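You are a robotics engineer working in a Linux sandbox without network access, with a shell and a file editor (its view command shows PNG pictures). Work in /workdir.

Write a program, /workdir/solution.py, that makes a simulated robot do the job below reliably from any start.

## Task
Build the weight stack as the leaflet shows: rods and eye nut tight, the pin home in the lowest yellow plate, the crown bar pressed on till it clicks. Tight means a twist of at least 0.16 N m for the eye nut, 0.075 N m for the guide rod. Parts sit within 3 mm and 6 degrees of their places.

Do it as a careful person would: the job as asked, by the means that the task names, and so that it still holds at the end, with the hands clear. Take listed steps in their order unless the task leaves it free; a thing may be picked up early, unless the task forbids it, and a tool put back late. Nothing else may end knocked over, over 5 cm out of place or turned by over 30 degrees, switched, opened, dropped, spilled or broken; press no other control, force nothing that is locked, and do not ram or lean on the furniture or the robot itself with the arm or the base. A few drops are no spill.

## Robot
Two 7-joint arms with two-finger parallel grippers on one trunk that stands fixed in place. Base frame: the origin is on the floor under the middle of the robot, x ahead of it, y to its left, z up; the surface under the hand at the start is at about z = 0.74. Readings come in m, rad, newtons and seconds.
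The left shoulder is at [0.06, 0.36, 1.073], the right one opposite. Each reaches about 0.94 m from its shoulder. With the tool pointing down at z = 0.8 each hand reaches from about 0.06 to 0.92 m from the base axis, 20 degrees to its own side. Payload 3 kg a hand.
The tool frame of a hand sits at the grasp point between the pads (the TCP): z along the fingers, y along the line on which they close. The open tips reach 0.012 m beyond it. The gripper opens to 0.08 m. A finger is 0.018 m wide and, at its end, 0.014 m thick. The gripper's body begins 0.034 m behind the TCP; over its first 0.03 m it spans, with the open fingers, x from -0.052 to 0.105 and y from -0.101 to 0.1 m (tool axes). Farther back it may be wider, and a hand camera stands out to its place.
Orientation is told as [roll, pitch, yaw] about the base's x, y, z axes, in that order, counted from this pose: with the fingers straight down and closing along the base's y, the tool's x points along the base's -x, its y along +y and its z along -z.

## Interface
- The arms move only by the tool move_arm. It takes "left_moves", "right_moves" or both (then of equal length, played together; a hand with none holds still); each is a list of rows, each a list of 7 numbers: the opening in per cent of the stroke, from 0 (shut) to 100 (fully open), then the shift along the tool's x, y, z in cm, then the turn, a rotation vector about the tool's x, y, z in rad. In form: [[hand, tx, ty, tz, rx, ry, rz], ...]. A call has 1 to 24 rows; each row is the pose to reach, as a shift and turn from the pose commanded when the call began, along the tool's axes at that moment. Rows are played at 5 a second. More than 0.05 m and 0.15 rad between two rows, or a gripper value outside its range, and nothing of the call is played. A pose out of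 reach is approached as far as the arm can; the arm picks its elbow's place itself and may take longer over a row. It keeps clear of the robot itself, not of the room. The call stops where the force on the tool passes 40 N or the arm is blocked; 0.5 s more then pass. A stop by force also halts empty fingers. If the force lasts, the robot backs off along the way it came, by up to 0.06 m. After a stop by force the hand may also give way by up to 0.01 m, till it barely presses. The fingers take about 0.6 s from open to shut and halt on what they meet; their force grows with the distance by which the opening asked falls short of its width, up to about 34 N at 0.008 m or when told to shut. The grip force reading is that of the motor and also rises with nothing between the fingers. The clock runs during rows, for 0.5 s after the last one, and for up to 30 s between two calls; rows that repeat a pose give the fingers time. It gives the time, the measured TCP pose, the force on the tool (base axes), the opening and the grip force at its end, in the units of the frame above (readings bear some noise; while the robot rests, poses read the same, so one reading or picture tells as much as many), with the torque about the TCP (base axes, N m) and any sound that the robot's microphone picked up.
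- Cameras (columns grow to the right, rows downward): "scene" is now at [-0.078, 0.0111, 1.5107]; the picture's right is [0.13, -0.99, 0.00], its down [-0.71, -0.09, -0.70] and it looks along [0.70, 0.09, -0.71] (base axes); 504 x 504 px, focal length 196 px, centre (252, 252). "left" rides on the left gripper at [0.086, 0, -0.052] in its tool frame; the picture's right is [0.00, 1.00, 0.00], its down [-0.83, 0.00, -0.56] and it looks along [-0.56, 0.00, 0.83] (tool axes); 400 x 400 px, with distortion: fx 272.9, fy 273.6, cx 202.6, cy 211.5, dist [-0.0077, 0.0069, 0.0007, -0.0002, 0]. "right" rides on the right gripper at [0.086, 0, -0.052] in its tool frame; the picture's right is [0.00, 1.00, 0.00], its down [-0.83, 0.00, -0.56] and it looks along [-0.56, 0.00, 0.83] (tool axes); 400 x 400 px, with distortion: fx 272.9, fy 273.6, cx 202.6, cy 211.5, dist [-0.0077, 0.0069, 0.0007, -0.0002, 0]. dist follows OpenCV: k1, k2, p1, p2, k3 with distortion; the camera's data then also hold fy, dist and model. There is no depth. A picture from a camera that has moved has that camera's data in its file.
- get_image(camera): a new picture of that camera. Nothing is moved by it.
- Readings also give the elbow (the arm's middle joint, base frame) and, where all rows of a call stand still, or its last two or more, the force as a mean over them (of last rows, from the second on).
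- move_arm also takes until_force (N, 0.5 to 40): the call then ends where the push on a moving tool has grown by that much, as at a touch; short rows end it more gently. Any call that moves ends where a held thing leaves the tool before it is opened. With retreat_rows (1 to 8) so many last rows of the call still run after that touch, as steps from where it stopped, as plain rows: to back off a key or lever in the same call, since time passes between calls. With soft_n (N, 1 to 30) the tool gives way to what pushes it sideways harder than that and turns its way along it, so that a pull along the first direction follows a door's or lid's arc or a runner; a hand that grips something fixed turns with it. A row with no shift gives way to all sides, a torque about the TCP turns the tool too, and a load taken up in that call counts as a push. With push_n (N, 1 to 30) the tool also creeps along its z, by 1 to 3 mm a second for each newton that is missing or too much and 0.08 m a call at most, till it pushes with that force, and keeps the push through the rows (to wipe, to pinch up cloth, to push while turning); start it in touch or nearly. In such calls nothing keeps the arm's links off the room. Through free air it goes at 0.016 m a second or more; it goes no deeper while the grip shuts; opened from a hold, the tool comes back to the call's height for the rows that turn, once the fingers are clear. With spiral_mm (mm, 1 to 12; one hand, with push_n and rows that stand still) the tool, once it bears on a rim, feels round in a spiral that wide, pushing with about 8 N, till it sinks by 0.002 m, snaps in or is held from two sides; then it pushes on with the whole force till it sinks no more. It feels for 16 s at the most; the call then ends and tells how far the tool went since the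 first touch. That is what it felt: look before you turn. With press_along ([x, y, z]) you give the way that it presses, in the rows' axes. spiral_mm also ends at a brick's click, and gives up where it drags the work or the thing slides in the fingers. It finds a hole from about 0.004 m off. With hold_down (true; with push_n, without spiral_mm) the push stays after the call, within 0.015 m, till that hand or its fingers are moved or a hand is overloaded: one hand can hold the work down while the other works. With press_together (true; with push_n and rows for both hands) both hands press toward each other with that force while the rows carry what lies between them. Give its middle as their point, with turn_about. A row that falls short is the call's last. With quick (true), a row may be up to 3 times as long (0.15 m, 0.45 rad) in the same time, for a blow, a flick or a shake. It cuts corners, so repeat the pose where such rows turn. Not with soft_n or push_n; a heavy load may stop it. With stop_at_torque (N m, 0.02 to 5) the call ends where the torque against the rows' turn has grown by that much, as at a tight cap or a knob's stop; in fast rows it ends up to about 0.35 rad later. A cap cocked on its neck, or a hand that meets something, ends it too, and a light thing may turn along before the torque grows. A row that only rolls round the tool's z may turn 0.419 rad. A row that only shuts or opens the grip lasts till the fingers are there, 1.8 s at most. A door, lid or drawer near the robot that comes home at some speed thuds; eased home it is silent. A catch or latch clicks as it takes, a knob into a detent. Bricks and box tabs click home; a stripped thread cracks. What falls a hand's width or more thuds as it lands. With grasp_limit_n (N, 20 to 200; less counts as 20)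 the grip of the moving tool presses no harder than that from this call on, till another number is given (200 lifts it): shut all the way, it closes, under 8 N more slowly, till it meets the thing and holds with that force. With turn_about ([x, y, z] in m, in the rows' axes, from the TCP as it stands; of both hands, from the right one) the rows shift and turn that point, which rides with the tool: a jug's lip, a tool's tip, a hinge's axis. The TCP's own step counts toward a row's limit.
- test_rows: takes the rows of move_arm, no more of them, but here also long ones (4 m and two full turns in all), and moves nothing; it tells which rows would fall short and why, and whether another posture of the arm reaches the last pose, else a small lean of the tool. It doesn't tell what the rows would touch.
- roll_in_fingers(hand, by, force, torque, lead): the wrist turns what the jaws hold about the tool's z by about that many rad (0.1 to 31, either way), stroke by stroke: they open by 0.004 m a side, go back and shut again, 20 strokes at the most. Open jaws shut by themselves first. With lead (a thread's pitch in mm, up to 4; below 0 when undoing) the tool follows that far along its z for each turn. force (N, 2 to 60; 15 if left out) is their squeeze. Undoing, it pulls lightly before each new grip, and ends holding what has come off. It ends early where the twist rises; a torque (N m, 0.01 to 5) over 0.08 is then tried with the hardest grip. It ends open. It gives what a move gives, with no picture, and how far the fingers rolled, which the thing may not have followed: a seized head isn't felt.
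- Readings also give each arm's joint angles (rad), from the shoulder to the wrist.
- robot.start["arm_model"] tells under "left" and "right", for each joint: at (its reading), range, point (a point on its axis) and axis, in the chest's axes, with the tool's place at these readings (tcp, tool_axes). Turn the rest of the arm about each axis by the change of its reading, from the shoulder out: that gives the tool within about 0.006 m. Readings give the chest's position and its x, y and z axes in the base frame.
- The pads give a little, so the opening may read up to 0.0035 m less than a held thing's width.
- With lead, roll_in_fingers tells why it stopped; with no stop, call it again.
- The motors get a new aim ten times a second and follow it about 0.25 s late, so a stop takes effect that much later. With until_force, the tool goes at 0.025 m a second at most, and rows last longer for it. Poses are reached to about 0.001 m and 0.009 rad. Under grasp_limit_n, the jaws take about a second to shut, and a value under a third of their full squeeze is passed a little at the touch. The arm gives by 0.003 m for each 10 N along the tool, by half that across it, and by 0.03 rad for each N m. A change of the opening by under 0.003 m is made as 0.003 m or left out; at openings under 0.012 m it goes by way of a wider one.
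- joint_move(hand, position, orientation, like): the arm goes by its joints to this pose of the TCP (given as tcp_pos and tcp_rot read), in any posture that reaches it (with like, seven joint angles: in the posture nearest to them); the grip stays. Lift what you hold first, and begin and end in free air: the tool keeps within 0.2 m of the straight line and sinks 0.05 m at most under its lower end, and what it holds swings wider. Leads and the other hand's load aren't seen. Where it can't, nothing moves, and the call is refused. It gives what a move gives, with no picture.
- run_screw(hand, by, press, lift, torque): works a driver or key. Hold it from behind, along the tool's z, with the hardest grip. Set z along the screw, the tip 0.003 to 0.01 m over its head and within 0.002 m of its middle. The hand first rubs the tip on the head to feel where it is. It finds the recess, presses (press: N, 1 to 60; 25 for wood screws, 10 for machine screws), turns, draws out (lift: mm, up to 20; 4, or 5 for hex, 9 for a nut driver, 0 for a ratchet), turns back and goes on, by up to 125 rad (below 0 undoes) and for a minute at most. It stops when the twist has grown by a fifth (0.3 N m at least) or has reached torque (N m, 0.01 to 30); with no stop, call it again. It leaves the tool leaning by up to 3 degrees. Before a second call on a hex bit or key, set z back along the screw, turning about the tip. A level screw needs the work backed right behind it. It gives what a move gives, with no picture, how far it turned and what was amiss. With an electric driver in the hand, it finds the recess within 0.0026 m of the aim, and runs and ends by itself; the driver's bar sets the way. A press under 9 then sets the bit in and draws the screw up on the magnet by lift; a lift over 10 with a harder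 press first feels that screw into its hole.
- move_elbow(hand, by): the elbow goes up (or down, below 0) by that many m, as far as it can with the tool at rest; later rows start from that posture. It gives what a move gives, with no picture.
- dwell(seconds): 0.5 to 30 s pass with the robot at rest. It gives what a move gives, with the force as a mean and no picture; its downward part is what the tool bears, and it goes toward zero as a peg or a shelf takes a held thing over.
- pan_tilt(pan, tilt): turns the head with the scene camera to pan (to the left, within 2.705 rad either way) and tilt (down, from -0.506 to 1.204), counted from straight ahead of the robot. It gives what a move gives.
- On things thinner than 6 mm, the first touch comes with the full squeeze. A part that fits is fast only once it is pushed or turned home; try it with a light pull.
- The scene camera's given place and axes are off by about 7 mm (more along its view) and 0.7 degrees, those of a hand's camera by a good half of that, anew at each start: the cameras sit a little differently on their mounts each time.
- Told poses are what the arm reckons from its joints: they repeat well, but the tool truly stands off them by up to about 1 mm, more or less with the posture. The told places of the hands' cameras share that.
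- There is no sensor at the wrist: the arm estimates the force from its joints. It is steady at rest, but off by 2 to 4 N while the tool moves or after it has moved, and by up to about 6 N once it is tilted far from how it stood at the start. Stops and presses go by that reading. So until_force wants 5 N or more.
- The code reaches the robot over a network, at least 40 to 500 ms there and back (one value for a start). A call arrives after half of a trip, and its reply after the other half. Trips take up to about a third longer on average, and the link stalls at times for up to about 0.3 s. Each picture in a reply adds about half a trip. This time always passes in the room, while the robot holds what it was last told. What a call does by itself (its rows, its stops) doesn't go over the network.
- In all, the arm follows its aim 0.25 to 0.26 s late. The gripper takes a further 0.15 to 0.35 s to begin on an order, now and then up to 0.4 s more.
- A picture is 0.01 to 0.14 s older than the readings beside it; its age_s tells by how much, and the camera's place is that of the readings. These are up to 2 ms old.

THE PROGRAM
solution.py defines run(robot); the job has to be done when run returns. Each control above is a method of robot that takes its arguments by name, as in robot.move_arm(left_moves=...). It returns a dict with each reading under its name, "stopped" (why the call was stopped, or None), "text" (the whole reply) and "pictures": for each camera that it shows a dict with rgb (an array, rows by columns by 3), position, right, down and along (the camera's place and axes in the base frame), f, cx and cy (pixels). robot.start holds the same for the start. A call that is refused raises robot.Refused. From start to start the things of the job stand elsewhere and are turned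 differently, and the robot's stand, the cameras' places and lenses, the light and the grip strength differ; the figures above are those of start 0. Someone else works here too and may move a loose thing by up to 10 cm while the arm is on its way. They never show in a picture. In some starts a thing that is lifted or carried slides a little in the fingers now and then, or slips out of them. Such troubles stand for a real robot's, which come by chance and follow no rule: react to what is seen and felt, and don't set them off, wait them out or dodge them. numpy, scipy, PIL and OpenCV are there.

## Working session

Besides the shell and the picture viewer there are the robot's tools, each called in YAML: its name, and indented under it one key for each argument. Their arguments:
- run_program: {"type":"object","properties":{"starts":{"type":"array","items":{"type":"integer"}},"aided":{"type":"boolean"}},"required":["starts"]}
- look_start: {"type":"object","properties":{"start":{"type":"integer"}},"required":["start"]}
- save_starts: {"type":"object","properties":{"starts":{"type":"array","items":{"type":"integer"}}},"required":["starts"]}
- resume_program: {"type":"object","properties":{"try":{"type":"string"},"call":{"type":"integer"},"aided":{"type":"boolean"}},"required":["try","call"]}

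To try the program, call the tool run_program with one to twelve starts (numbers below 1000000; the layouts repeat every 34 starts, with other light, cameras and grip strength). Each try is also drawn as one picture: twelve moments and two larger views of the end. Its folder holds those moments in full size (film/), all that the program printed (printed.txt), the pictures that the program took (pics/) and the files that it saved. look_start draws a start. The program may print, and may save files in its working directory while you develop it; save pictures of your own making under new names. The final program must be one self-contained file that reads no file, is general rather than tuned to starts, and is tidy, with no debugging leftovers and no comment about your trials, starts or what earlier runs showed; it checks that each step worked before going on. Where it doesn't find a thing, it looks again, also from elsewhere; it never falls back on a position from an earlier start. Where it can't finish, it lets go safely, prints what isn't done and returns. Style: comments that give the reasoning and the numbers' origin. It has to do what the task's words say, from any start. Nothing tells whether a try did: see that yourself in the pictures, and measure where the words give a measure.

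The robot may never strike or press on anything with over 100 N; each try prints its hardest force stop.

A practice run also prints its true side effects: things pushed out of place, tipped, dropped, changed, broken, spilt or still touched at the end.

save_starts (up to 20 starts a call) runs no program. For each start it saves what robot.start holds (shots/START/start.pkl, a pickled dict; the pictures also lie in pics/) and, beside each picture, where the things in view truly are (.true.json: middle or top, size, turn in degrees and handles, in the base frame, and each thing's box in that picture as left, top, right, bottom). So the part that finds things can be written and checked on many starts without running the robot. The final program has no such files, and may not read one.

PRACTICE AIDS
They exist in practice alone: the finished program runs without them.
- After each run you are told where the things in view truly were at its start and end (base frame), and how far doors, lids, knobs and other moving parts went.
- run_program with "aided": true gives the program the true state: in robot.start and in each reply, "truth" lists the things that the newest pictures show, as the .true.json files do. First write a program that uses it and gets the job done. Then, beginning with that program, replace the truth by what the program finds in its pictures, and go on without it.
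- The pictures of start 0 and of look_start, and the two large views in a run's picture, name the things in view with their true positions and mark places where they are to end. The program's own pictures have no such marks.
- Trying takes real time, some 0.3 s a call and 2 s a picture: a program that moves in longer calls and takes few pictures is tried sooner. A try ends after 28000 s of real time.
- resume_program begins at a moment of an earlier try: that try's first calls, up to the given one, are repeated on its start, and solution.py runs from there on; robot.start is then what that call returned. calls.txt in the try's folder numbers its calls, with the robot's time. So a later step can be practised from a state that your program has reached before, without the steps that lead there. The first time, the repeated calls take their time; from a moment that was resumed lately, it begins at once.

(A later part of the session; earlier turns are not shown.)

```bash
cd /workdir && cat src/a_geometry.py src/b_parts.py
```

```text
import copy
import functools
import heapq
import itertools

import cv2
import numpy as np
from scipy.spatial.transform import Rotation

# ----------------------------------------------------------------------------------------------
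# Poses are 4 x 4 matrices. Lengths are metres, angles radians.
# ----------------------------------------------------------------------------------------------
MM = 0.001
EX, EY, EZ = np.eye(3)
DOWN = np.diag([-1.0, 1.0, -1.0])  # the tool's axes at roll = pitch = yaw = 0


def pose(p=(0, 0, 0), R=None):
    T = np.eye(4)
    T[:3, 3] = p
    if R is not None:
        T[:3, :3] = R
    return T


def rot(vector):
    return cv2.Rodrigues(np.array(vector, float))[0]


def rotvec(R):
    return Rotation.from_matrix(R[:3, :3]).as_rotvec()


def shift(x=0.0, y=0.0, z=0.0):
    return pose((x, y, z))


def turn(x=0.0, y=0.0, z=0.0):
    return pose(R=rot((x, y, z)))


def inv(T):
    return pose(-T[:3, :3].T @ T[:3, 3], T[:3, :3].T)


def apply(T, points):
    return np.asarray(points, float) @ T[:3, :3].T + T[:3, 3]


def unit(v):
    v = np.asarray(v, float)
    return v / np.maximum(np.linalg.norm(v, axis=-1, keepdims=True), 1e-12)


def norm(v):
    return float(np.linalg.norm(v))


def wrap(angle, period=2 * np.pi):
    return (angle + period / 2) % period - period / 2


def flat(x, y, z, yaw=0.0):
    return pose((x, y, z), rot(yaw * EZ))


def yaw_of(T):
    return float(np.arctan2(T[1, 0], T[0, 0]))


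def frame(p, z, x_hint):
    """The pose at p with the given z axis and its x axis as near to x_hint as may be."""
    z = unit(z)
    y = unit(np.cross(z, x_hint))
    return pose(p, np.column_stack([np.cross(y, z), y, z]))


def tool_pose(p, yaw=0.0, pitch=0.0, roll=0.0):
    return pose(p, rot(yaw * EZ) @ rot(pitch * EY) @ rot(roll * EX) @ DOWN)


def nudge(T, d):
    """T moved by d[:3] and turned by d[3:], both in its own axes."""
    return T @ pose(d[:3], rot(d[3:]))
# ----------------------------------------------------------------------------------------------
# The parts. Sizes were measured by fitting these models to pictures from several sides.
# ----------------------------------------------------------------------------------------------
class Solid:
    """A convex box or cylinder (about its z) in a part's frame: hides edges, and is an obstacle."""

    def __init__(self, T, half, round_=False):
        self.T, self.half, self.round = T, np.array(half, float), round_

    def moved(self, T):
        return Solid(T @ self.T, self.half, self.round)

    def distance(self, points):
        q = np.abs(apply(inv(self.T), points))
        if self.round:
            d = np.stack([np.hypot(q[..., 0], q[..., 1]) - self.half[0], q[..., 2] - self.half[2]], -1)
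        else:
            d = q - self.half
        return np.linalg.norm(np.maximum(d, 0), axis=-1) + np.minimum(d.max(-1), 0)

    def hides(self, eye, points, grow):
        """Whether the sight lines from eye to the points pass through the solid grown by `grow`."""
        back = inv(self.T)
        o = apply(back, eye)
        d = apply(back, points) - o
        d[np.abs(d) < 1e-9] = 1e-9
        half = self.half + grow
        a, b = (-half - o) / d, (half - o) / d
        near, far = np.minimum(a, b).max(-1), np.maximum(a, b).min(-1)
        if self.round:
            A, B = (d[:, :2] ** 2).sum(-1), d[:, :2] @ o[:2]
            disc = B * B - A * (o[:2] @ o[:2] - half[0] ** 2)
            root = np.sqrt(np.maximum(disc, 0))
            near = np.maximum(near, (-B - root) / A)
            far = np.where(disc > 0, np.minimum(far, (-B + root) / A), -1)
        return (far > np.maximum(near, 0)) & (near < 1)


def box(size, centre=(0, 0, 0)):
    return Solid(pose(centre), np.array(size) / 2)


def cylinder(radius, z0, z1, x=0.0, y=0.0):
    return Solid(shift(x, y, (z0 + z1) / 2), (radius, radius, abs(z1 - z0) / 2), True)


# An edge list is an array of rows: point (3), tangent (3), weight.
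def line(a, b, n, weight=1.0):
    a, b = np.array(a, float), np.array(b, float)
    t = (np.arange(n)[:, None] + 0.5) / n
    return np.hstack([a + (b - a) * t, np.tile(unit(b - a), (n, 1)), np.full((n, 1), weight)])


def circle(centre, radius, n, u=EX, v=EY, weight=1.0):
    a = (np.arange(n)[:, None] + 0.5) * 2 * np.pi / n
    return np.hstack([centre + radius * (np.cos(a) * u + np.sin(a) * v),
                      np.cos(a) * v - np.sin(a) * u, np.full((n, 1), weight)])


def box_edges(size, eye, step, weight=1.0):
    """Edges of the faces turned to the eye; a face seen nearly edge-on gives no clean second edge."""
    half = np.array(size) / 2
    out = []
    for k in range(3):
        i, j = (k + 1) % 3, (k + 2) % 3
        for si, sj in itertools.product((-1, 1), repeat=2):
            a = np.zeros(3)
            a[i], a[j] = si * half[i], sj * half[j]
            sight = unit(eye - a)
            facing = np.array([si * sight[i], sj * sight[j]])
            if facing.max() > 0.1 and size[k] > 1.5 * step:
                e = np.eye(3)[k] * (half[k] - 1.5 * MM)
                out.append(line(a - e, a + e, int(size[k] / step), weight))
    return out


def outline(radius, z0, z1, eye, n, weight=1.0):
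    """The two straight outline edges of a cylinder about z."""
    far = max(np.hypot(eye[0], eye[1]), radius * 1.01)
    mid, half = np.arctan2(eye[1], eye[0]), np.arccos(radius / far)
    sides = [radius * np.array([np.cos(a), np.sin(a), 0]) for a in (mid - half, mid + half)]
    return [line(s + z0 * EZ, s + z1 * EZ, n, weight) for s in sides]


def rim(radius, z, eye, n, side, weight=1.0):
    """The arc of a cylinder's end rim (side +1: its upper end) that lies on the outline."""
    c = circle(z * EZ, radius, n, weight=weight)
    wall_seen = (c[:, :2] * (eye[:2] - c[:, :2])).sum(-1) > 0
    end_seen = side * (eye[2] - z) > 0
    return c[wall_seen != end_seen]


class Bar:
    """A flat bar with holes through it, x along its length; the origin is its middle."""

    def __init__(self, size, holes, cross_hole=None, step=5 * MM):
        self.size, self.holes, self.cross_hole, self.step = np.array(size), holes, cross_hole, step
        self.solids = [box(size)]

    def edges(self, eye):
        out = box_edges(self.size, eye, self.step)
        top = np.sign(eye[2]) * self.size[2] / 2
        if abs(eye[2]) - abs(top) > 0.2 * norm(eye):
            out += [circle((x, 0, top), r, 20) for x, r in self.holes]
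        side = np.sign(eye[1]) * self.size[1] / 2
        if self.cross_hole and abs(eye[1]) - abs(side) > 0.4 * norm(eye):
            out.append(circle((0, side, 0), self.cross_hole, 12, EX, EZ))
        return np.vstack(out) if out else np.zeros((0, 7))


class Base(Bar):
    """The foot plate: x along the line of the rods, the yellow FRONT stripe on its -y side."""

    def edges(self, eye):
        y, z = STRIPE - self.size[1] / 2, self.size[2] / 2
        return np.vstack([super().edges(eye), line((-0.095, y, z), (0.095, y, z), 20)])


class Turned:
    """A part turned about its z, from (radius, z0, z1) steps, each end chamfered or not."""

    def __init__(self, steps, rims, faces=(), step=3 * MM):
        self.steps, self.rims, self.faces, self.step = steps, rims, faces, step
        self.solids = [cylinder(*s) for s in steps]

    def edges(self, eye):
        out = []
        for radius, z0, z1 in self.steps:
            n = int(np.clip((z1 - z0) / self.step, 3, 30))
            out += outline(radius, z0 + 1.5 * MM, z1 - 1.5 * MM, eye, n)
        out += [rim(r, z, eye, n, side) for r, z, side, n in self.rims]
        out += [circle(z * EZ, r, n, weight=w) for r, z, side, n, w in self.faces
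                if side * (eye[2] - z) > 0.2 * norm(eye - z * EZ)]
        return np.vstack(out)


PITCH = 45 * MM  # from the stack's middle to each guide rod
STRIPE = 5 * MM
BASE = Base((0.200, 0.110, 0.018), [(-PITCH, 4.2 * MM), (PITCH, 4.2 * MM)], step=8 * MM)
PLATE = Bar((0.130, 0.036, 0.012), [(-PITCH, 6.4 * MM), (0, 6.4 * MM), (PITCH, 6.4 * MM)], 3 * MM)
CROWN = Bar((0.140, 0.032, 0.012), [(-PITCH, 4.45 * MM), (0, 4.9 * MM), (PITCH, 4.45 * MM)])
# The rod's origin is its top: spigot, shaft, threaded stud.
ROD_LENGTH = 0.243
ROD = Turned([(4 * MM, -0.012, 0), (6 * MM, -0.232, -0.012), (4 * MM, -ROD_LENGTH, -0.232)],
             [(3.3 * MM, 0, 1, 16), (5.4 * MM, -0.0122, 1, 20)], step=2.5 * MM)
ROD_TOP = Turned([(4 * MM, -0.012, 0), (6 * MM, -0.06, -0.012)], ROD.rims, step=2 * MM)
BUFFER = Turned([(0.015, -0.007, 0.007)], [(0.0145, 0.0062, 1, 40), (0.0145, -0.0062, -1, 40)],
                [(6.4 * MM, 0.0066, 1, 20, 0.7), (6.4 * MM, -0.0066, -1, 20, 0.7)])


class Group:
    """Several of the shapes above, each at its place in one part's frame."""

    def __init__(self, *members):
        self.members = members
        self.solids = [s.moved(T) for shape, T in members for s in shape.solids]

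    def edges(self, eye):
        out = []
        for shape, T in self.members:
            e = shape.edges(apply(inv(T), eye))
            out.append(np.hstack([apply(T, e[:, :3]), e[:, 3:6] @ T[:3, :3].T, e[:, 6:]]))
        return np.vstack(out)


class Ring:
    """A ring of round wire in its frame's x-z plane."""

    def __init__(self, radius, wire):
        self.radius, self.wire = radius, wire
        self.solids = []

    def edges(self, eye):
        c = circle(np.zeros(3), self.radius, 32, EX, EZ)
        c = c[c[:, 2] > -0.7 * self.radius]  # the foot of the ring runs into the collar
        aside = self.wire * unit(np.cross(c[:, 3:6], eye - c[:, :3]))
        return np.vstack([np.hstack([c[:, :3] + s * aside, c[:, 3:]]) for s in (-1, 1)])


HERE = np.eye(4)
# The head plate's origin is the middle of its plate; the stud stands on it, the stem hangs from it.
HEAD = Group((Bar((0.130, 0.036, 0.014), [(-PITCH, 6.4 * MM), (PITCH, 6.4 * MM)]), HERE),
             (Turned([(4 * MM, 0.007, 0.019)], [(3.3 * MM, 0.019, 1, 12)]), HERE),
             (Turned([(6 * MM, -0.131, -0.007)], []), HERE))
# The two fixtures stand with their origins on the table.
STAND = Group((Turned([(0.0115, 0.02, 0.129)], []), HERE))
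STAND.solids += [box((0.044, 0.044, 0.014), (0, 0, 0.007)), box((0.084, 0.024, 0.008), (0, 0, 0.004))]
HOLDER = Group((Bar((0.100, 0.036, 0.060), [(-0.030, 7 * MM), (0.030, 7 * MM)]), shift(z=0.03)))
HOLDER.solids.append(box((0.140, 0.024, 0.008), (0, 0, 0.004)))
RACKED = [shift(x=x, z=0.255) for x in (-0.030, 0.030)]  # where the rods stand in their holder
PERCHED = shift(z=0.136)  # where the head plate rests in its stand
FULL_STAND = Group((STAND, HERE), (HEAD, PERCHED))
FULL_HOLDER = Group((HOLDER, HERE), *[(ROD, T) for T in RACKED])
# The pin's frame is as it lies, like the bars': z up, x from the middle of its knob to its tip.
PIN_TIP = 0.051
PIN = Group((Turned([(0.0105, -0.011, 0.011), (2.4 * MM, 0.011, PIN_TIP)],
                    [(0.0102, 0.011, 1, 24), (0.0102, -0.011, -1, 24)]), turn(y=np.pi / 2)))
# The nut's origin is the middle of its collar, z toward the ring, y square to the ring's plane.
COLLAR, RING_AT = 0.007, 0.023
NUT = Group((Turned([(0.010, -COLLAR, COLLAR)], [(9.7 * MM, -COLLAR, -1, 24)], [(4 * MM, -COLLAR, -1, 12, 1.0)]), HERE),
            (Ring(0.013, 3 * MM), shift(z=RING_AT)))
NUT.bulk = NUT.solids + [box((0.032, 0.006, 0.032), (0, 0, RING_AT))]
# It stands on its collar, or lies on collar and ring, tipped by 104 degrees.
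NUT_RESTS = [shift(z=COLLAR), shift(z=0.0114) @ turn(x=np.radians(104))]

# Where the leaflet puts each part, in the base plate's frame.
ROD_PLACES = [shift(x, 0, 0.241) for x in (PITCH, -PITCH)]
LOW_BUFFERS = [shift(x, 0, 0.016) for x in (PITCH, -PITCH)]
COLOURS = ["red"] * 4 + ["yellow"] * 3 + ["green"] * 3
PLATE_PLACES = [shift(z=0.029 + 0.012 * k) for k in range(10)]
HEAD_PLACE = shift(z=0.150)
PIN_PLACE = PLATE_PLACES[COLOURS.index("yellow")] @ shift(y=-0.029) @ turn(z=np.pi / 2)
NUT_PLACE = shift(z=0.157 + COLLAR)
HIGH_BUFFERS = [shift(x, 0, 0.164) for x in (PITCH, -PITCH)]
CROWN_PLACE = shift(z=0.235)
```

```bash
cd /workdir && cat src/c_vision.py src/d_kinematics.py
```

```text
# ----------------------------------------------------------------------------------------------
# Pictures, and fitting the drawn edges of a part to them
# ----------------------------------------------------------------------------------------------
MOUNT = pose((0.0864, 0, -0.0521), rot((-0.4676, -0.4676, 1.5196)))  # a hand's camera in its tool frame


class View:
    """A hand camera's picture and pose; `fix` corrects the told pose for the mount's error."""

    def __init__(self, picture, opening, bias, fix):
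        self.rgb = np.ascontiguousarray(picture["rgb"])
        self.img = cv2.GaussianBlur(self.rgb.astype(np.float32), (0, 0), 0.6)
        axes = np.column_stack([picture["right"], picture["down"], picture["along"]])
        self.told = pose(picture["position"] + bias, Rotation.from_matrix(axes).as_matrix())
        self.cam, self.tool = self.told @ fix, self.told @ inv(MOUNT)
        self.opening = opening
        self.wood, self.classes = None, None
        self.f = np.array([picture["f"], picture.get("fy", picture["f"])], float)
        self.c = np.array([picture["cx"], picture["cy"]], float)
        self.dist = np.array(picture.get("dist", np.zeros(5)), float)
        self.size = np.array(self.rgb.shape[1::-1])

    @property
    def eye(self):
        return self.cam[:3, 3]

    def project(self, points, cam=None):
        cam = self.cam if cam is None else cam
        q = (np.asarray(points, float) - cam[:3, 3]) @ cam[:3, :3]
        depth = np.maximum(q[..., 2], 1e-3)
        x, y = np.clip(q[..., 0] / depth, -3, 3), np.clip(q[..., 1] / depth, -3, 3)
        k1, k2, p1, p2, k3 = self.dist
        r2 = np.minimum(x * x + y * y, 2.0)
        radial = 1 + r2 * (k1 + r2 * (k2 + r2 * k3))
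        u = x * radial + 2 * p1 * x * y + p2 * (r2 + 2 * x * x)
        v = y * radial + p1 * (r2 + 2 * y * y) + 2 * p2 * x * y
        return np.stack([u, v], -1) * self.f + self.c

    def inside(self, uv, margin=2):
        return ((uv >= margin) & (uv <= self.size - 1 - margin)).all(-1)

    def sample(self, uv, img=None):
        """Bilinear samples at any array of pixel places."""
        img = self.img if img is None else img
        points = uv.reshape(-1, 2).astype(np.float32)
        rows = np.pad(points, ((0, -len(points) % 256), (0, 0))).reshape(-1, 256, 2)
        out = cv2.remap(img, rows, None, cv2.INTER_LINEAR, borderMode=cv2.BORDER_REPLICATE)
        return out.reshape(-1, *img.shape[2:])[:len(points)].reshape(uv.shape[:-1] + img.shape[2:])

    def rays(self, uv):
        q = (np.asarray(uv, float) - self.c) / self.f
        k1, k2 = self.dist[:2]
        r2 = (q * q).sum(-1, keepdims=True)
        q = q / (1 + r2 * (k1 + r2 * k2))
        return unit(np.concatenate([q, np.ones_like(r2)], -1) @ self.cam[:3, :3].T)

    def on_level(self, uv, z):
        d = self.rays(uv)
        return self.eye + d * ((z - self.eye[2]) / np.minimum(d[..., 2], -1e-3))[..., None]

    def fingers(self):
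        return [s.moved(self.tool) for s in finger_solids(self.opening)]

    def sees(self, points, solids=()):
        seen = self.inside(self.project(points), 4)
        seen &= (points - self.eye) @ self.cam[:3, 2] > 0.02
        for solid in self.fingers() + list(solids):
            seen &= ~solid.hides(self.eye, points, 1.5 * MM)
        return seen


def finger_solids(opening):
    """Each finger as its pad and the slanting shank behind it, in the tool's frame."""
    out = []
    for s in (-1, 1):
        out.append(box((0.018, 0.014, 0.021), (0, s * (opening / 2 + 0.007), 0.0015)))
        out.append(box((0.020, 0.024, 0.028), (0, s * (opening / 2 + 0.0155), -0.022)))
    return out


def visible_edges(part, T, view, solids=()):
    edges = part.edges(apply(inv(T), view.eye))
    eye = apply(inv(T), view.eye)
    keep = view.sees(apply(T, edges[:, :3]), solids)
    if len(part.solids) > 1:
        for solid in part.solids:
            keep &= ~solid.hides(eye, edges[:, :3], -0.7 * MM) | (np.abs(solid.distance(edges[:, :3])) < 0.8 * MM)
    return edges[keep]


def edge_places(view, T, edges):
    """Where the edges fall in the picture, and their unit normals there."""
    uv = view.project(apply(T, edges[:, :3]))
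    along = unit(view.project(apply(T, edges[:, :3] + 1e-4 * edges[:, 3:6])) - uv)
    return uv, np.stack([-along[:, 1], along[:, 0]], -1)


def contrast(a, b):
    """Colour difference, relative to the brightness so that shade and sun count alike."""
    return np.linalg.norm(a - b, axis=-1) / np.sqrt((a + b).mean(-1) / 2 + 20) / 11


def find_edges(view, uv, normal, reach):
    """The offset along each normal to the best edge within reach (pixels), and its strength."""
    steps = np.arange(-np.ceil(reach * 2) - 3, np.ceil(reach * 2) + 4) / 2
    along = np.stack([normal[:, 1], -normal[:, 0]], -1)
    at = uv[:, None] + steps[None, :, None] * normal[:, None]
    profile = sum(view.sample(at + k * along[:, None]) for k in (-0.8, 0, 0.8)) / 3
    slope = np.linalg.norm(profile[:, 4:] - profile[:, :-4], axis=-1)
    strength = contrast(profile[:, 4:], profile[:, :-4])[:, 1:-1]
    before, here, after = slope[:, :-2], slope[:, 1:-1], slope[:, 2:]
    offsets = steps[3:-3]
    peak = (here >= before) & (here > after)
    score = peak * np.sqrt(strength) * np.exp(-0.5 * (offsets / reach) ** 2)
    i, k = np.arange(len(uv)), score.argmax(1)
    bend = np.minimum(before[i, k] - 2 * here[i, k] + after[i, k], -1e-6)
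    fine = np.clip(0.25 * (before[i, k] - after[i, k]) / bend, -0.25, 0.25)
    return offsets[k] + fine, strength[i, k] * peak[i, k]


class Match:
    """The edges of one part, found in one picture near where the pose T puts them."""

    def __init__(self, part, T, view, reach, solids=()):
        self.view = view
        self.edges = visible_edges(part, T, view, solids)
        self.count = len(self.edges)
        uv, self.normal = edge_places(view, T, self.edges) if self.count else (np.zeros((0, 2)),) * 2
        offset, strength = find_edges(view, uv, self.normal, reach) if self.count else (np.zeros(0),) * 2
        self.found = uv + offset[:, None] * self.normal
        self.weight = self.edges[:, 6] * np.clip((strength - 0.03) / 0.12, 0, 1)
        self.hits = float((self.edges[:, 6] * (np.abs(offset) < 1.0) * (strength > 0.06)).sum())
        self.total = float(self.edges[:, 6].sum())

    def misfit(self, T, cam=None):
        return ((self.view.project(apply(T, self.edges[:, :3]), cam) - self.found) * self.normal).sum(-1)


def solve(misfit, weight, x, sigma, scale, rounds=3):
    """Gauss-Newton on pixel misfits with a Cauchy loss; each unknown has a prior 0 +- sigma."""
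    x = np.array(x, float)
    for _ in range(rounds):
        r = misfit(x)
        J = np.column_stack([(misfit(x + 1e-5 * e) - r) / 1e-5 for e in np.eye(len(x))])
        w = weight / (1 + (r / scale) ** 2)
        prior = (0.5 / np.asarray(sigma)) ** 2  # an edge is good to about half a pixel
        H = J.T @ (J * w[:, None]) + np.diag(prior)
        x -= np.linalg.solve(H, J.T @ (w * r) + prior * x)
    return x, 0.25 * np.linalg.inv(H)


class Fit:
    """A fitted pose, the share of the part's edges found there, and the spread of the unknowns."""

    def __init__(self, T, share=0.0, count=0, spread=None):
        self.T, self.share, self.count, self.spread = T, share, count, spread


def fit(part, T0, views, sigma, reaches=(6, 4, 2.5, 1.5, 1.5), solids=()):
    """Refine the pose T0 along those of its own six axes whose sigma is not 0."""
    sigma = np.array(sigma, float)
    free = np.flatnonzero(sigma)
    x, spread = np.zeros(len(free)), np.full(6, np.inf)

    def place(x):
        d = np.zeros(6)
        d[free] = x
        return nudge(T0, d)

    def misfit(x):
        T = place(x)
        return np.concatenate([m.misfit(T) for m in matches])

    for reach in reaches:
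        matches = [Match(part, place(x), v, reach, solids) for v in views]
        weight = np.concatenate([m.weight for m in matches] + [[]])
        if len(weight) < 8:
            return Fit(T0, spread=spread)
        x, cov = solve(misfit, weight, x, sigma[free], reach / 3)
    spread = np.zeros(6)
    spread[free] = np.sqrt(np.diag(cov))
    share = sum(m.hits for m in matches) / sum(m.total for m in matches)
    return Fit(place(x), share, len(weight), spread)


def close_fit(part, T0, views, sigma, doubt, solids=()):
    """The same for a part that may be `doubt` off, however large that is in these pictures."""
    pixels = doubt * max(v.f[0] / norm(v.eye - T0[:3, 3]) for v in views)
    return fit(part, T0, views, sigma, [max(1.5, pixels * k) for k in (1, 0.7, 0.45, 0.3, 0.2, 0)], solids)


def search(part, T0, view, axes, solids=(), keep=1):
    """The poses on a grid round T0 ({axis: offsets}) whose edges lie best on the picture's."""
    edges = visible_edges(part, T0, view, solids)
    if len(edges) < 8:
        return [T0]
    edges = edges[::max(1, len(edges) // 120)]
    _, normal = edge_places(view, T0, edges)
    grid = np.zeros((int(np.prod([len(a) for a in axes.values()])), 6))
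    grid[:, list(axes)] = list(itertools.product(*axes.values()))
    turns = Rotation.from_rotvec(grid[:, 3:]).as_matrix()
    uv = view.project(apply(T0, edges[:, :3] @ turns.transpose(0, 2, 1) + grid[:, None, :3]))
    strength = contrast(view.sample(uv + 1.5 * normal), view.sample(uv - 1.5 * normal))
    score = (np.sqrt(np.minimum(strength, 0.6)) * view.inside(uv) * edges[:, 6]).sum(1)
    best = []
    for k in np.argsort(-score)[:300]:
        if all(np.abs(uv[k] - uv[j]).max() > 5 for j in best):
            best.append(k)
            if len(best) == keep:
                break
    return [nudge(T0, grid[k]) for k in best]


def span(half, step):
    n = int(np.ceil(half / step))
    return np.arange(-n, n + 1) * step


def calibrate(views, base):
    """The error of a hand camera's mount, and the base plate's pose, from views of it all round.

    A wrong mount moves the plate differently in each view, which tells the two apart.
    """
    near = {0: span(0.014, 1.5 * MM), 1: span(0.014, 1.5 * MM)}
    for view in views:
        view.cam = view.told
    alone = [fit(BASE, search(BASE, base, v, near)[0], [v], [0.01] * 3 + [0.02] * 3) for v in views]
    good = [(v, f.T) for v, f in zip(views, alone) if f.share > 0.5]
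    if len(good) < 4:
        return None

    def place(x):
        return nudge(base, (*x[6:9], 0, 0, x[9]))

    def disagreement(x):
        gaps = [inv(place(x)) @ nudge(v.told, x[:6]) @ inv(v.told) @ T - HERE for v, T in good]
        return np.concatenate([(gap[:3] * (100, 100, 100, 1000)).ravel() for gap in gaps])

    def misfit(x):
        return np.concatenate([m.misfit(place(x), nudge(m.view.told, x[:6])) for m in matches])

    sigma = [0.01] * 8 + [0.3 * MM, 0.03]  # the table's height is known
    x, _ = solve(disagreement, np.ones(12 * len(good)), np.zeros(10), sigma, 1.0, 8)
    for reach in (4, 3, 2, 1.5, 1.5):
        for view in views:
            view.cam = nudge(view.told, x[:6])
        matches = [Match(BASE, place(x), v, reach) for v in views]
        x, _ = solve(misfit, np.concatenate([m.weight for m in matches]), x, sigma, reach / 3)
    return nudge(HERE, x[:6]), Fit(place(x), sum(m.hits for m in matches) / sum(m.total for m in matches))
# ----------------------------------------------------------------------------------------------
# A model of each arm, to foresee reach, joint limits and where the links will be
# ----------------------------------------------------------------------------------------------
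def cross(a, b):
    return np.array([a[1] * b[2] - a[2] * b[1], a[2] * b[0] - a[0] * b[2], a[0] * b[1] - a[1] * b[0]])


class Chain:
    def __init__(self, start, side):
        model = start["arm_model"][side]
        chest = pose(start["chest position"], np.array(start["chest axes"]).T)
        self.q0 = np.array(model["at"])
        self.low, self.high = np.array(model["range"]).T
        self.points = apply(chest, model["point"])
        self.axes = unit(np.array(model["axis"]) @ chest[:3, :3].T)
        axes = Rotation.from_matrix(np.array(model["tool_axes"]).T).as_matrix()
        self.tool = chest @ pose(model["tcp"], axes)
        self.sign = 1 if side == "left" else -1

    def forward(self, q):
        """The tool's pose, and a point on each joint's axis with that axis."""
        R, t = np.eye(3), np.zeros(3)
        points, axes = np.empty((7, 3)), np.empty((7, 3))
        for i in range(7):
            points[i], axes[i] = R @ self.points[i] + t, R @ self.axes[i]
            R = R @ rot(self.axes[i] * (q[i] - self.q0[i]))
            t = points[i] - R @ self.points[i]
        return pose(t, R) @ self.tool, points, axes

    def inverse(self, T, seed, rounds=25):
        """The joint angles near `seed` that reach T, elbow up as the robot keeps it, or None."""
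        q = np.array(seed, float)
        low, high = self.low + JOINT_MARGIN, self.high - JOINT_MARGIN
        low[3] = STRETCHED
        for _ in range(rounds):
            now, points, axes = self.forward(q)
            error = np.concatenate([T[:3, 3] - now[:3, 3], 0.3 * rotvec(T[:3, :3] @ now[:3, :3].T)])
            lever = now[:3, 3] - points
            J = np.vstack([np.cross(axes, lever).T, 0.3 * axes.T])
            # A seventh, weak equation keeps the elbow in the upright plane through shoulder and wrist.
            aside = unit(cross(EZ, points[4] - points[1]))
            swing = np.zeros(7)
            swing[:3] = np.cross(axes[:3], points[3] - points[:3]) @ aside
            J = np.vstack([J, 0.03 * swing])
            off = (points[3] - points[1]) @ aside
            if norm(error) < 0.5 * MM and abs(off) < 0.02:
                break
            step = np.linalg.solve(J.T @ J + 2e-5 * np.eye(7), J.T @ np.append(error, -0.03 * off))
            q = np.clip(q + step * min(1, 0.5 / max(np.abs(step).max(), 1e-9)), low, high)
        return q if norm(error) < 1.0 * MM else None

    def stretch(self, T):
        """How far out the wrist is at T, as a share of the most that the arm can do."""
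        return norm(T[:3, 3] - 0.207 * T[:3, 2] - self.points[1]) / 0.805

    def seeds(self, T, twists):
        """Rough postures for T, one for each twist of the forearm."""
        to = T[:3, 3] - 0.207 * T[:3, 2] - self.points[1]
        for twist in twists:
            far = np.hypot(to[0], to[1])
            q = np.array([-self.sign * np.arctan2(to[1], to[0]), 2.4 * (far - 0.48), 0,
                          np.clip(2.3 - 2.8 * (far - 0.48), 1.0, 2.8), twist, 0.9, 0])
            now, _, axes = self.forward(q)
            x = T[:3, 0] - now[:3, 2] * (now[:3, 2] @ T[:3, 0])
            roll = np.arctan2(cross(now[:3, 0], x) @ axes[6], now[:3, 0] @ x)
            middle = (self.low[6] + self.high[6]) / 2
            q[6] = np.clip(middle + wrap(roll - middle), self.low[6] + 0.2, self.high[6] - 0.2)
            yield q

    def postures(self, T, twists=(0,)):
        found = [self.inverse(T, seed) for seed in self.seeds(T, twists)]
        return [q for q in found if q is not None]

    def capsules(self, q):
        """The links as rows (end, end, radius, wanted clearance), and the tool's pose."""
        T, points, axes = self.forward(q)
        shoulder, elbow, wrist = points[1], points[3], points[4]
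        back = axes[4] * np.sign(axes[4] @ (elbow - wrist))
        inner = -self.sign * axes[5]  # the forearm's side plate stands out toward the other arm
        p, z = T[:3, 3], T[:3, 2]
        rows = [(shoulder, elbow, 0.075, 0.03),
                (elbow, wrist + 0.25 * back, 0.07, 0.03),
                (wrist + 0.30 * back, wrist + 0.13 * back, 0.06, 0.02),
                (wrist + 0.2 * back + 0.035 * inner, wrist + 0.08 * inner, 0.052, 0.018),
                (wrist, p - 0.207 * z, 0.055, 0.012),
                (p - 0.245 * z, p - 0.135 * z, 0.047, 0.008),
                (apply(T, (0.03, 0, -0.085)), apply(T, (0.08, 0, -0.06)), 0.008, 0.006)]
        return np.array([[*a, *b, r, c] for a, b, r, c in rows]), T


JOINT_MARGIN = 0.08
STRETCHED = 0.56  # the elbow's angle below which the robot lets rows fall short (0.46), with a margin


def hand_boxes(opening):
    """The gripper as rows (middle, half size, wanted clearance) in the tool's frame."""
    rows = [(0, 0, -0.092, 0.029, 0.103, 0.058, 0.006),  # body
            (-0.040, 0, -0.061, 0.012, 0.018, 0.018, 0.005),  # the small box on its back
            (0.086, 0, -0.0525, 0.019, 0.016, 0.0185, 0.006)]  # camera
    for s in (-1, 1):
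        rows += [(0, s * (opening / 2 + 0.007), 0.0015, 0.009, 0.007, 0.0105, 0.002),
                 (0, s * (opening / 2 + 0.016), -0.0215, 0.0105, 0.011, 0.0125, 0.002)]
    return np.array(rows)


CORNERS = np.array(list(itertools.product((-1, 1), repeat=3)))


def cloud(solids, step=0.006):
    """Rows (point, radius) that stand for the solids' surfaces."""
    out = [np.zeros((0, 4))]
    for solid in solids:
        half, radius = solid.half, 0.0
        if solid.round and half[2] > half[0]:
            radius, n = half[0], int(2 * half[2] / step) + 2
            points = np.linspace(-1, 1, n)[:, None] * (half[2] - 0.7 * radius) * EZ
        else:
            axes = [np.linspace(-h, h, int(np.ceil(2 * h / step)) + 1) for h in half]
            points = np.stack(np.meshgrid(*axes), -1).reshape(-1, 3)
            points = points[(np.abs(points) > half - 1e-6).any(1)]
            if solid.round:
                points[:, :2] *= np.minimum(1, half[0] / np.hypot(points[:, 0], points[:, 1]).clip(1e-9))[:, None]
        out.append(np.column_stack([apply(solid.T, points), np.full(len(points), radius)]))
    return np.vstack(out)


def hand_clearance(T, opening, points, table, load=()):
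    """By how much the gripper at T and its load keep more than the wanted distance from things."""
    boxes = hand_boxes(opening)
    lowest = T[2, 3] + boxes[:, :3] @ T[2, :3] - boxes[:, 3:6] @ np.abs(T[2, :3])
    least = (lowest - table - np.where(boxes[:, 6] > 0.002, boxes[:, 6], 0)).min()
    local = (points[:, :3] - T[:3, 3]) @ T[:3, :3]
    near = (np.abs(local - (0.025, 0, -0.06)) < np.array([0.11, 0.135, 0.12]) + points[:, 3:]).all(1)
    if near.any():
        d = np.abs(local[near, None] - boxes[:, :3]) - boxes[:, 3:6]
        d = np.linalg.norm(np.maximum(d, 0), axis=-1) + np.minimum(d.max(-1), 0)
        least = min(least, (d - boxes[:, 6] - points[near, 3:]).min())
    for solid in load:
        near = (np.abs(local - solid.T[:3, 3]) < norm(solid.half) + 0.04).all(1)
        if near.any():
            least = min(least, (solid.distance(local[near]) - points[near, 3]).min() - 0.008)
        placed = T @ solid.T
        least = min(least, placed[2, 3] - solid.half @ np.abs(placed[2, :3]) - table - 0.008)
    return float(least)


def link_clearance(capsules, points, table):
    a, b, need = capsules[:, :3], capsules[:, 3:6], capsules[:, 6] + capsules[:, 7]
    least = (np.minimum(a[:, 2], b[:, 2]) - need - table).min()
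    for k in range(len(capsules)):
        low, high = np.minimum(a[k], b[k]) - need[k] - 0.03, np.maximum(a[k], b[k]) + need[k] + 0.03
        near = points[((points[:, :3] > low - points[:, 3:]) & (points[:, :3] < high + points[:, 3:])).all(1)]
        if len(near):
            d, along = near[:, :3] - a[k], b[k] - a[k]
            t = np.clip(d @ along / (along @ along), 0, 1)
            least = min(least, (np.linalg.norm(d - t[:, None] * along, axis=1) - near[:, 3]).min() - need[k])
    return float(least)
```

```bash
cd /workdir && cat src/e_arm.py src/f_motion.py src/h_planning.py
```

```text
# ----------------------------------------------------------------------------------------------
# The arms
# ----------------------------------------------------------------------------------------------
STROKE = 0.08


def between(A, B, t):
    return pose(A[:3, 3] + t * (B[:3, 3] - A[:3, 3]), A[:3, :3] @ rot(t * rotvec(inv(A) @ B)))


def ramp(A, B, step, angle=0.14):
    """Poses from A (left out) to B, no more than step and angle apart."""
    n = max(1, int(np.ceil(max(norm(B[:3, 3] - A[:3, 3]) / step, norm(rotvec(inv(A) @ B)) / angle))))
    return [between(A, B, k / n) for k in range(1, n + 1)]


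def apart(A, B):
    """One number for how far two poses differ; a radian counts as 0.1 m."""
    return norm(A[:3, 3] - B[:3, 3]) + 0.1 * norm(rotvec(inv(A) @ B))


class Trouble(Exception):
    """A move did not go as planned; the step is begun again."""


class Arm:
    def __init__(self, robot, side):
        self.robot, self.side = robot, side
        self.sign = 1 if side == "left" else -1
        self.chain = Chain(robot.start, side)
        self.fix = HERE  # corrects the camera's mount
        self.bias = np.zeros(3)  # brings this arm's reckoning into line with the other's
        self.wood = None
        self.grip = STROKE  # the opening asked for
        self.thing, self.held = None, None  # what the hand holds, and its pose in the tool's frame
        self.way_out = []  # poses by which to leave a tight place, the last one first
        self.read(robot.start)
        self.aim = self.T  # the pose commanded last: rows count from it

    @property
    def load(self):
        return [s.moved(self.held) for s in self.thing.bulk] if self.thing else []

    def read(self, reply):
        key = self.side + "_"
        roll, pitch, yaw = reply[key + "tcp_rot"]
        self.T = tool_pose(reply[key + "tcp_pos"] + self.bias, yaw, pitch, roll)
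        self.q = np.array(reply[key + "joint angles"])
        self.opening, self.squeeze = reply[key + "gripper_width"], reply[key + "grasp_force"]
        self.force, self.torque = np.array(reply[key + "force"]), np.array(reply[key + "wrist_torque"])
        self.text = reply["text"]
        return reply

    def rows(self, poses):
        percent = float(np.clip(self.grip / STROKE * 100, 0, 100))
        steps = [inv(self.aim) @ P for P in poses]
        return [[percent, *map(float, D[:3, 3] * 100), *map(float, rotvec(D))] for D in steps]

    def play(self, poses, **options):
        """Play poses as rows. False if a touch or twist that was asked for ended them."""
        feeling = {"until_force", "stop_at_torque", "spiral_mm"} & set(options)
        while poses:
            n = 1
            while n < min(24, len(poses)) and norm(rotvec(inv(self.aim) @ poses[n])) < 3.0:
                n += 1
            stopped = self.read(self.robot.move_arm(**{self.side + "_moves": self.rows(poses[:n])}, **options))["stopped"]
            played, poses = [self.aim] + poses[:n], poses[n:]
            short = "out of reach" in self.text
            if "on the row's line" in self.text:
                line_ = [between(A, B, t) for A, B in zip(played, played[1:]) for t in np.linspace(0, 1, 12)]
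                self.aim = min(line_, key=lambda P: apart(P, self.T))
            elif stopped or short or "push_n" in options or "soft_n" in options:
                self.aim = self.T
            else:
                self.aim = played[-1]
            if short or "left the tool" in self.text or (stopped and not feeling):
                raise Trouble(f"{self.side} arm: {stopped or 'a pose was out of reach'}")
            if stopped:
                return False
        return True

    def go(self, target, step=0.045, hold=1, **options):
        return self.play(ramp(self.aim, target, step) + [target] * hold, **options)

    def by(self, d, step=0.02, hold=0, **options):
        return self.go(pose(d) @ self.aim, step, hold, **options)

    def feel(self, target, force=8, step=0.005):
        """Move slowly to target. False if the tool met something on the way."""
        return self.go(target, step, until_force=force)

    def settle(self, target, within=0.3 * MM, point=(0, 0, 0)):
        """Joint friction leaves the tool up to 1 mm short: aim beyond by what that point of it misses."""
        self.go(target, 0.015, hold=2)
        for _ in range(3):
            missing = apply(target, point) - apply(self.T, point)
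            if norm(missing) < within:
                return
            self.by(0.8 * missing, hold=2)

    def jaws(self, opening):
        self.grip = opening
        self.play([self.aim] * 2)

    def take(self, thing, squeeze=0.0):
        """Shut the jaws on the thing; they bring its middle onto their own."""
        self.jaws(squeeze)
        self.thing, self.held = thing, inv(self.T) @ thing.T

    def release(self, opening):
        if self.thing:
            self.thing.T = self.T @ self.held
        self.thing = None
        self.jaws(opening)

    def leave(self):
        while self.way_out:
            self.go(self.way_out.pop(), 0.02, hold=0)

    def look(self):
        picture = self.robot.get_image(camera=self.side)["pictures"][self.side]
        view = View(picture, self.opening, self.bias, self.fix)
        view.wood = self.wood
        return view

    def solids(self):
        return [box(2 * b[3:6], b[:3]).moved(self.T) for b in hand_boxes(self.opening)]

    def without_load(self):
        twin = copy.copy(self)
        twin.thing = None
        return twin

    def points(self):
        """The arm as an obstacle to the other one."""
        balls = [np.append(c[:3] + t * (c[3:6] - c[:3]), c[6])
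                 for c in self.chain.capsules(self.q)[0] for t in np.linspace(0, 1, 8)]
        return np.vstack(balls + [cloud(self.solids() + [s.moved(self.T) for s in self.load], 0.012)])
# ----------------------------------------------------------------------------------------------
# What is where, and ways through it
# ----------------------------------------------------------------------------------------------
TABLE = 0.74


class Thing:
    def __init__(self, kind, part, T):
        self.kind, self.part, self.T = kind, part, T
        self.bulk = getattr(part, "bulk", part.solids)
        self.skin = cloud(self.bulk, {"clutter": 0.012, "wall": 0.04}.get(kind, 0.006))
        self.built = False  # in its place in the stack

    def at(self, T):
        """The same thing imagined at another pose."""
        twin = copy.copy(self)
        twin.T = T
        return twin

    @property
    def p(self):
        return self.T[:3, 3]

    @property
    def top(self):
        return self.points()[:, 2].max()

    def solids(self):
        return [s.moved(self.T) for s in self.part.solids]

    def points(self):
        return np.column_stack([apply(self.T, self.skin[:, :3]), self.skin[:, 3]])


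class Space:
    """The obstacles as one arm meets them, with its present opening and load."""

    def __init__(self, arm, things, opening=None, load=()):
        self.chain = arm.chain
        self.points = np.vstack([np.zeros((0, 4))] + [t.points() for t in things])
        self.points = self.points[self.points[:, 2] > TABLE + 2 * MM]
        self.opening = arm.opening if opening is None else opening
        self.load = load

    def hand(self, T):
        return hand_clearance(T, self.opening, self.points, TABLE, self.load)

    def clearance(self, q):
        capsules, T = self.chain.capsules(q)
        return min(self.hand(T), link_clearance(capsules, self.points, TABLE))

    def straight(self, q, target, least=0.0):
        """The posture at the end of a straight move to target, if the arm gets there clear."""
        for T in ramp(self.chain.forward(q)[0], target, 0.02):
            q = self.chain.inverse(T, q)
            if q is None or self.clearance(q) < least:
                return None
        return q

    def sweep(self, a, b, least):
        """Poses on the way from posture a to b with all joints turning evenly, if it is clear."""
        A, B = self.chain.forward(a)[0], self.chain.forward(b)[0]
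        n = int(max(norm(A[:3, 3] - B[:3, 3]) / 0.015, np.abs(a - b).max() / 0.1)) + 1
        order = sorted(range(1, n + 1), key=lambda k: -(k & -k))  # coarse first, to fail early
        if any(self.clearance(a + (b - a) * k / n) < least for k in order):
            return None
        return [self.chain.forward(a + (b - a) * k / n)[0] for k in range(1, n + 1)]

    def raised(self, q, z):
        """The posture lifted to the height z, drawn in where the arm's length asks for it."""
        T = self.chain.forward(q)[0]
        if T[2, 3] >= z:
            return q
        inward = unit((self.chain.points[1] - T[:3, 3]) * (1, 1, 0))
        for drawn in (0, 0.03, 0.07, 0.12):
            up = self.chain.inverse(pose((z - T[2, 3]) * EZ + drawn * inward) @ T, q)
            if up is not None:
                return up
        return None

    def route(self, a, b):
        """Poses from posture a to b: direct, else over the things in between."""
        ends = [min(0, self.clearance(q) - 0.001) for q in (a, b)]
        for z in (0, 0.86, 0.94, 1.05, 1.13, 1.26):
            stops = [a, self.raised(a, z), self.raised(b, z), b]
            if any(q is None for q in stops):
                continue
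            legs = []
            least = [ends[0], min(ends[0] * (stops[1] is a), ends[1] * (stops[2] is b)), ends[1]]
            for k in (1, 0, 2):
                legs.append([] if stops[k] is stops[k + 1] else self.sweep(stops[k], stops[k + 1], least[k]))
                if legs[-1] is None:
                    break
            else:
                return legs[1] + legs[0] + legs[2]
        return None


def thinned(start, poses, step=0.045, angle=0.135):
    """As few of the poses as keep each row within the robot's limits."""
    out = [start]
    for T, ahead in zip(poses, poses[1:] + [None]):
        if ahead is None or norm(ahead[:3, 3] - out[-1][:3, 3]) > step or norm(rotvec(inv(out[-1]) @ ahead)) > angle:
            out += ramp(out[-1], T, step + 0.002, angle + 0.005)
    return out[1:]
# ----------------------------------------------------------------------------------------------
# Choosing grips
# ----------------------------------------------------------------------------------------------
HOVER = 0.04
TIP_GAP = 2.5 * MM  # between the fingertips and the table: the arm is good to about 1.5 mm


def tip_drop(pitch):
    """How far the fingers' lowest corner lies under the TCP."""
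    return 0.012 * np.cos(pitch) + 0.009 * abs(np.sin(pitch))


class Grip:
    """A tool pose on a part. A `fitting` grip serves to build the part in, others only to move it."""

    def __init__(self, T, openings, cost, fitting):
        self.T, self.openings, self.cost, self.fitting = T, openings, cost, fitting
        self.arm, self.opening, self.above = None, None, None


def grips(thing):
    """The grips on a part that lies on the table, best first.

    Leaning the hand gains reach (0.08 m at 30 degrees) and gets it out from under other things.
    """
    p, yaw, width = thing.p, yaw_of(thing.T), KINDS[thing.kind].width
    pitches = (0, 0.15, -0.15, 0.3, -0.33, 0.45, 0.6, 0.75)
    out = []

    def add(at, yaw, pitch, cost, fitting, z=None, width=width):
        T = tool_pose((*at[:2], TABLE + TIP_GAP + tip_drop(pitch) if z is None else z), yaw, pitch)
        cost += abs(pitch) + 2 * (not fitting)
        out.append(Grip(T, (width + 0.012, width + 0.006), cost, fitting))
        if z is None:
            # Wide open and to one side: the closing jaws then slide the part over to the middle.
            aside = (STROKE - width) / 2 - 0.003
            out.extend(Grip(T @ shift(y=y), (STROKE,), cost + 0.5, fitting) for y in (-aside, aside))

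    if thing.part is BUFFER:
        for a, pitch in itertools.product(np.arange(16) * np.pi / 8, pitches):
            add(p, a, pitch, 0.02 * abs(wrap(a)), True)
    elif thing.part is PIN:
        # It goes into the stack from a hand that leans back, so that the hand's body stays clear.
        for a, pitch in itertools.product((0, np.pi), pitches):
            add(apply(thing.T, -0.003 * EX), yaw + a, pitch, 0, a == 0 and pitch < -0.3)
    elif thing.part is NUT and thing.T[2, 2] > 0.9:
        for a, pitch in itertools.product((0, np.pi), pitches):
            add(p, yaw + a, pitch, 0, pitch == 0, p[2] + RING_AT + 0.0175, 0.006)
    elif thing.part is NUT:
        # By the collar, the camera on the side of the mouth: that leaves the ring to the other hand.
        for a, pitch in itertools.product((-np.pi / 2, np.pi / 2), pitches):
            add(apply(thing.T, -0.003 * EZ), yaw + a, pitch, 0, a < 0 and -0.2 < pitch < 0.4)
    else:
        for a, pitch, x in itertools.product((0, np.pi), pitches, (0, 0.02, -0.02, 0.035, -0.035, 0.052, -0.052)):
            add(apply(thing.T, x * EX), yaw + a, pitch, 12 * abs(x), x == 0 and abs(pitch) < 0.2)
    return sorted(out, key=lambda g: g.cost)


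def plan_grip(arms, candidates, things, routed=True):
    """The first of the candidates that an arm can come down on, and get to, clear of the things."""
    spaces = {arm: Space(arm, things) for arm in arms}
    for grip in candidates:
        for arm in sorted(arms, key=lambda arm: arm.chain.stretch(grip.T)):
            space = spaces[arm]
            for space.opening in grip.openings:
                if arm.chain.stretch(grip.T) > 1 or space.hand(grip.T) < 0:
                    continue
                for q in arm.chain.postures(grip.T):
                    above = space.straight(q, shift(z=HOVER) @ grip.T) if space.clearance(q) >= 0 else None
                    if above is not None and (not routed or space.route(arm.q, above) is not None):
                        grip.arm, grip.opening, grip.above = arm, space.opening, above
                        return grip
                break
    return None


def presses(arm, thing):
    """Tool poses that set the shut fingertips, or one open finger, on top of a part to drag it."""
    out, top = [], thing.top
    if thing.part is NUT:  # the finger would slide off its round collar, but it nests in the ring
        thing = thing.at(thing.T @ shift(z=RING_AT + 0.002))
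        top = thing.p[2] + 0.003
    outward = np.arctan2(*(thing.p - arm.chain.points[1])[1::-1])
    places = (0, 0.028, -0.028, 0.055, -0.055) if isinstance(thing.part, Bar) else (0,)
    leans = [(0, 0)] + list(itertools.product((0.15, 0.3, 0.45, 0.6, 0.8), (0, 0.5, -0.5, 1, -1, 1.6, -1.6)))
    for (lean, way), spin, finger in itertools.product(leans, np.arange(12) * np.pi / 6, (0, 1, -1)):
        R = rot((outward + way) * EZ) @ rot(-lean * EY) @ rot(spin * EZ) @ DOWN
        tips = CORNERS[1::2] * (0.009, 0.007 if finger else 0.014, 0.012) + finger * (STROKE / 2 + 0.007) * EY
        corners = tips @ R.T
        touching = corners[corners[:, 2] < corners[:, 2].min() + MM].mean(0)
        for x in places:
            T = pose(np.append(apply(thing.T, x * EX)[:2], top) - touching, R)
            if arm.chain.stretch(T) < 1:
                cost = 12 * abs(x) + 0.3 * lean + 0.1 * abs(way) + 0.1 * abs(np.sin(2 * spin)) + 0.2 * abs(finger)
                out.append(Grip(T, (STROKE * abs(finger),), cost, False))
                out[-1].along = x
    return out


def towed(T, along, step):
    """Where a part at T ends when its point `along` from the middle is dragged by `step`.

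    A bar swings in like a trailer whose axle lies beyond its middle, at (length squared / 12) / along.
    """
    if along == 0:
        return pose(step) @ T
    hitch, axle = apply(T, along * EX) + step, apply(T, -(0.13 ** 2 / 12) / along * EX)
    way = unit(hitch - axle) * np.sign(along)
    return frame(hitch - along * way, EZ, way)


def plan_drag(arms, thing, things, table):
    """A press on the part, and the tool's path to where a hand can grip the part.

    Where no press gets that far, the path ends with the part as near to the robot as may be.
    """
    spaces = {arm: Space(arm, things) for arm in arms}
    around = spaces[arms[0]].points
    around = around[(around[:, 2] < thing.top + 0.01) & (np.linalg.norm(around[:, :3] - thing.p, axis=1) < 0.36)]
    known = {}

    def room(T):
        gaps = [(s.distance(around[:, :3]) - around[:, 3]).min(initial=1) for s in thing.at(T).solids()]
        return min(*gaps, T[0, 3] - table[0] - 0.07, table[3] - T[1, 3] - 0.07, 0.008)

    def grippable(T):
        key = round(T[0, 3] / 0.012), round(T[1, 3] / 0.012), round(yaw_of(T) / 0.2)
        if key not in known:
            known[key] = plan_grip(arms, grips(thing.at(T)), things + [thing.at(T)], False) is not None
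        return known[key]

    def far(T):
        ends = apply(T, np.outer((-1, 1), 0.05 * EX) if isinstance(thing.part, Bar) else np.zeros((1, 3)))
        return min(norm((end - arm.chain.points[1])[:2]) for arm in arms for end in ends)

    def paths(space, press):
        """Shortest first, the paths (tool pose, part pose) on which both stay clear."""
        queue = [(0, (0, 0), [(press.T, thing.T)], space.chain.inverse(press.T, press.above))]
        seen = {(0, 0)}
        while queue:
            length, node, path, q = heapq.heappop(queue)
            yield path
            for d in sorted(itertools.product((-1, 0, 1), repeat=2), key=norm):
                ahead, step = (node[0] + d[0], node[1] + d[1]), 0.015 * np.array([*d, 0])
                tool, part = pose(step) @ path[-1][0], towed(path[-1][1], press.along, step)
                if ahead in seen or length > 0.2 or room(part) < room(path[-1][1]):
                    continue
                seen.add(ahead)
                there = space.chain.inverse(tool, q) if space.chain.stretch(tool) < 1 and space.hand(tool) >= 0 else None
                if there is not None and space.clearance(there) >= 0:
                    heapq.heappush(queue, (length + norm(step), ahead, path + [(tool, part)], there))

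    best, tried = (far(thing.T) - 0.015, None), 0
    for arm, press in sorted(((arm, g) for arm in arms for g in presses(arm, thing)), key=lambda c: c[1].cost):
        spaces[arm].opening = press.openings[0]
        if spaces[arm].hand(shift(z=-0.004) @ press.T) < 0 or plan_grip([arm], [press], things) is None:
            continue
        for path in paths(spaces[arm], press):
            tried += 1
            if len(path) > 2 and grippable(path[-2][1]) and grippable(path[-1][1]):
                return press, path[1:], True
            if far(path[-1][1]) < best[0]:
                best = far(path[-1][1]), (press, path[1:], False)
        if tried > 1500:
            break
    return best[1]
```

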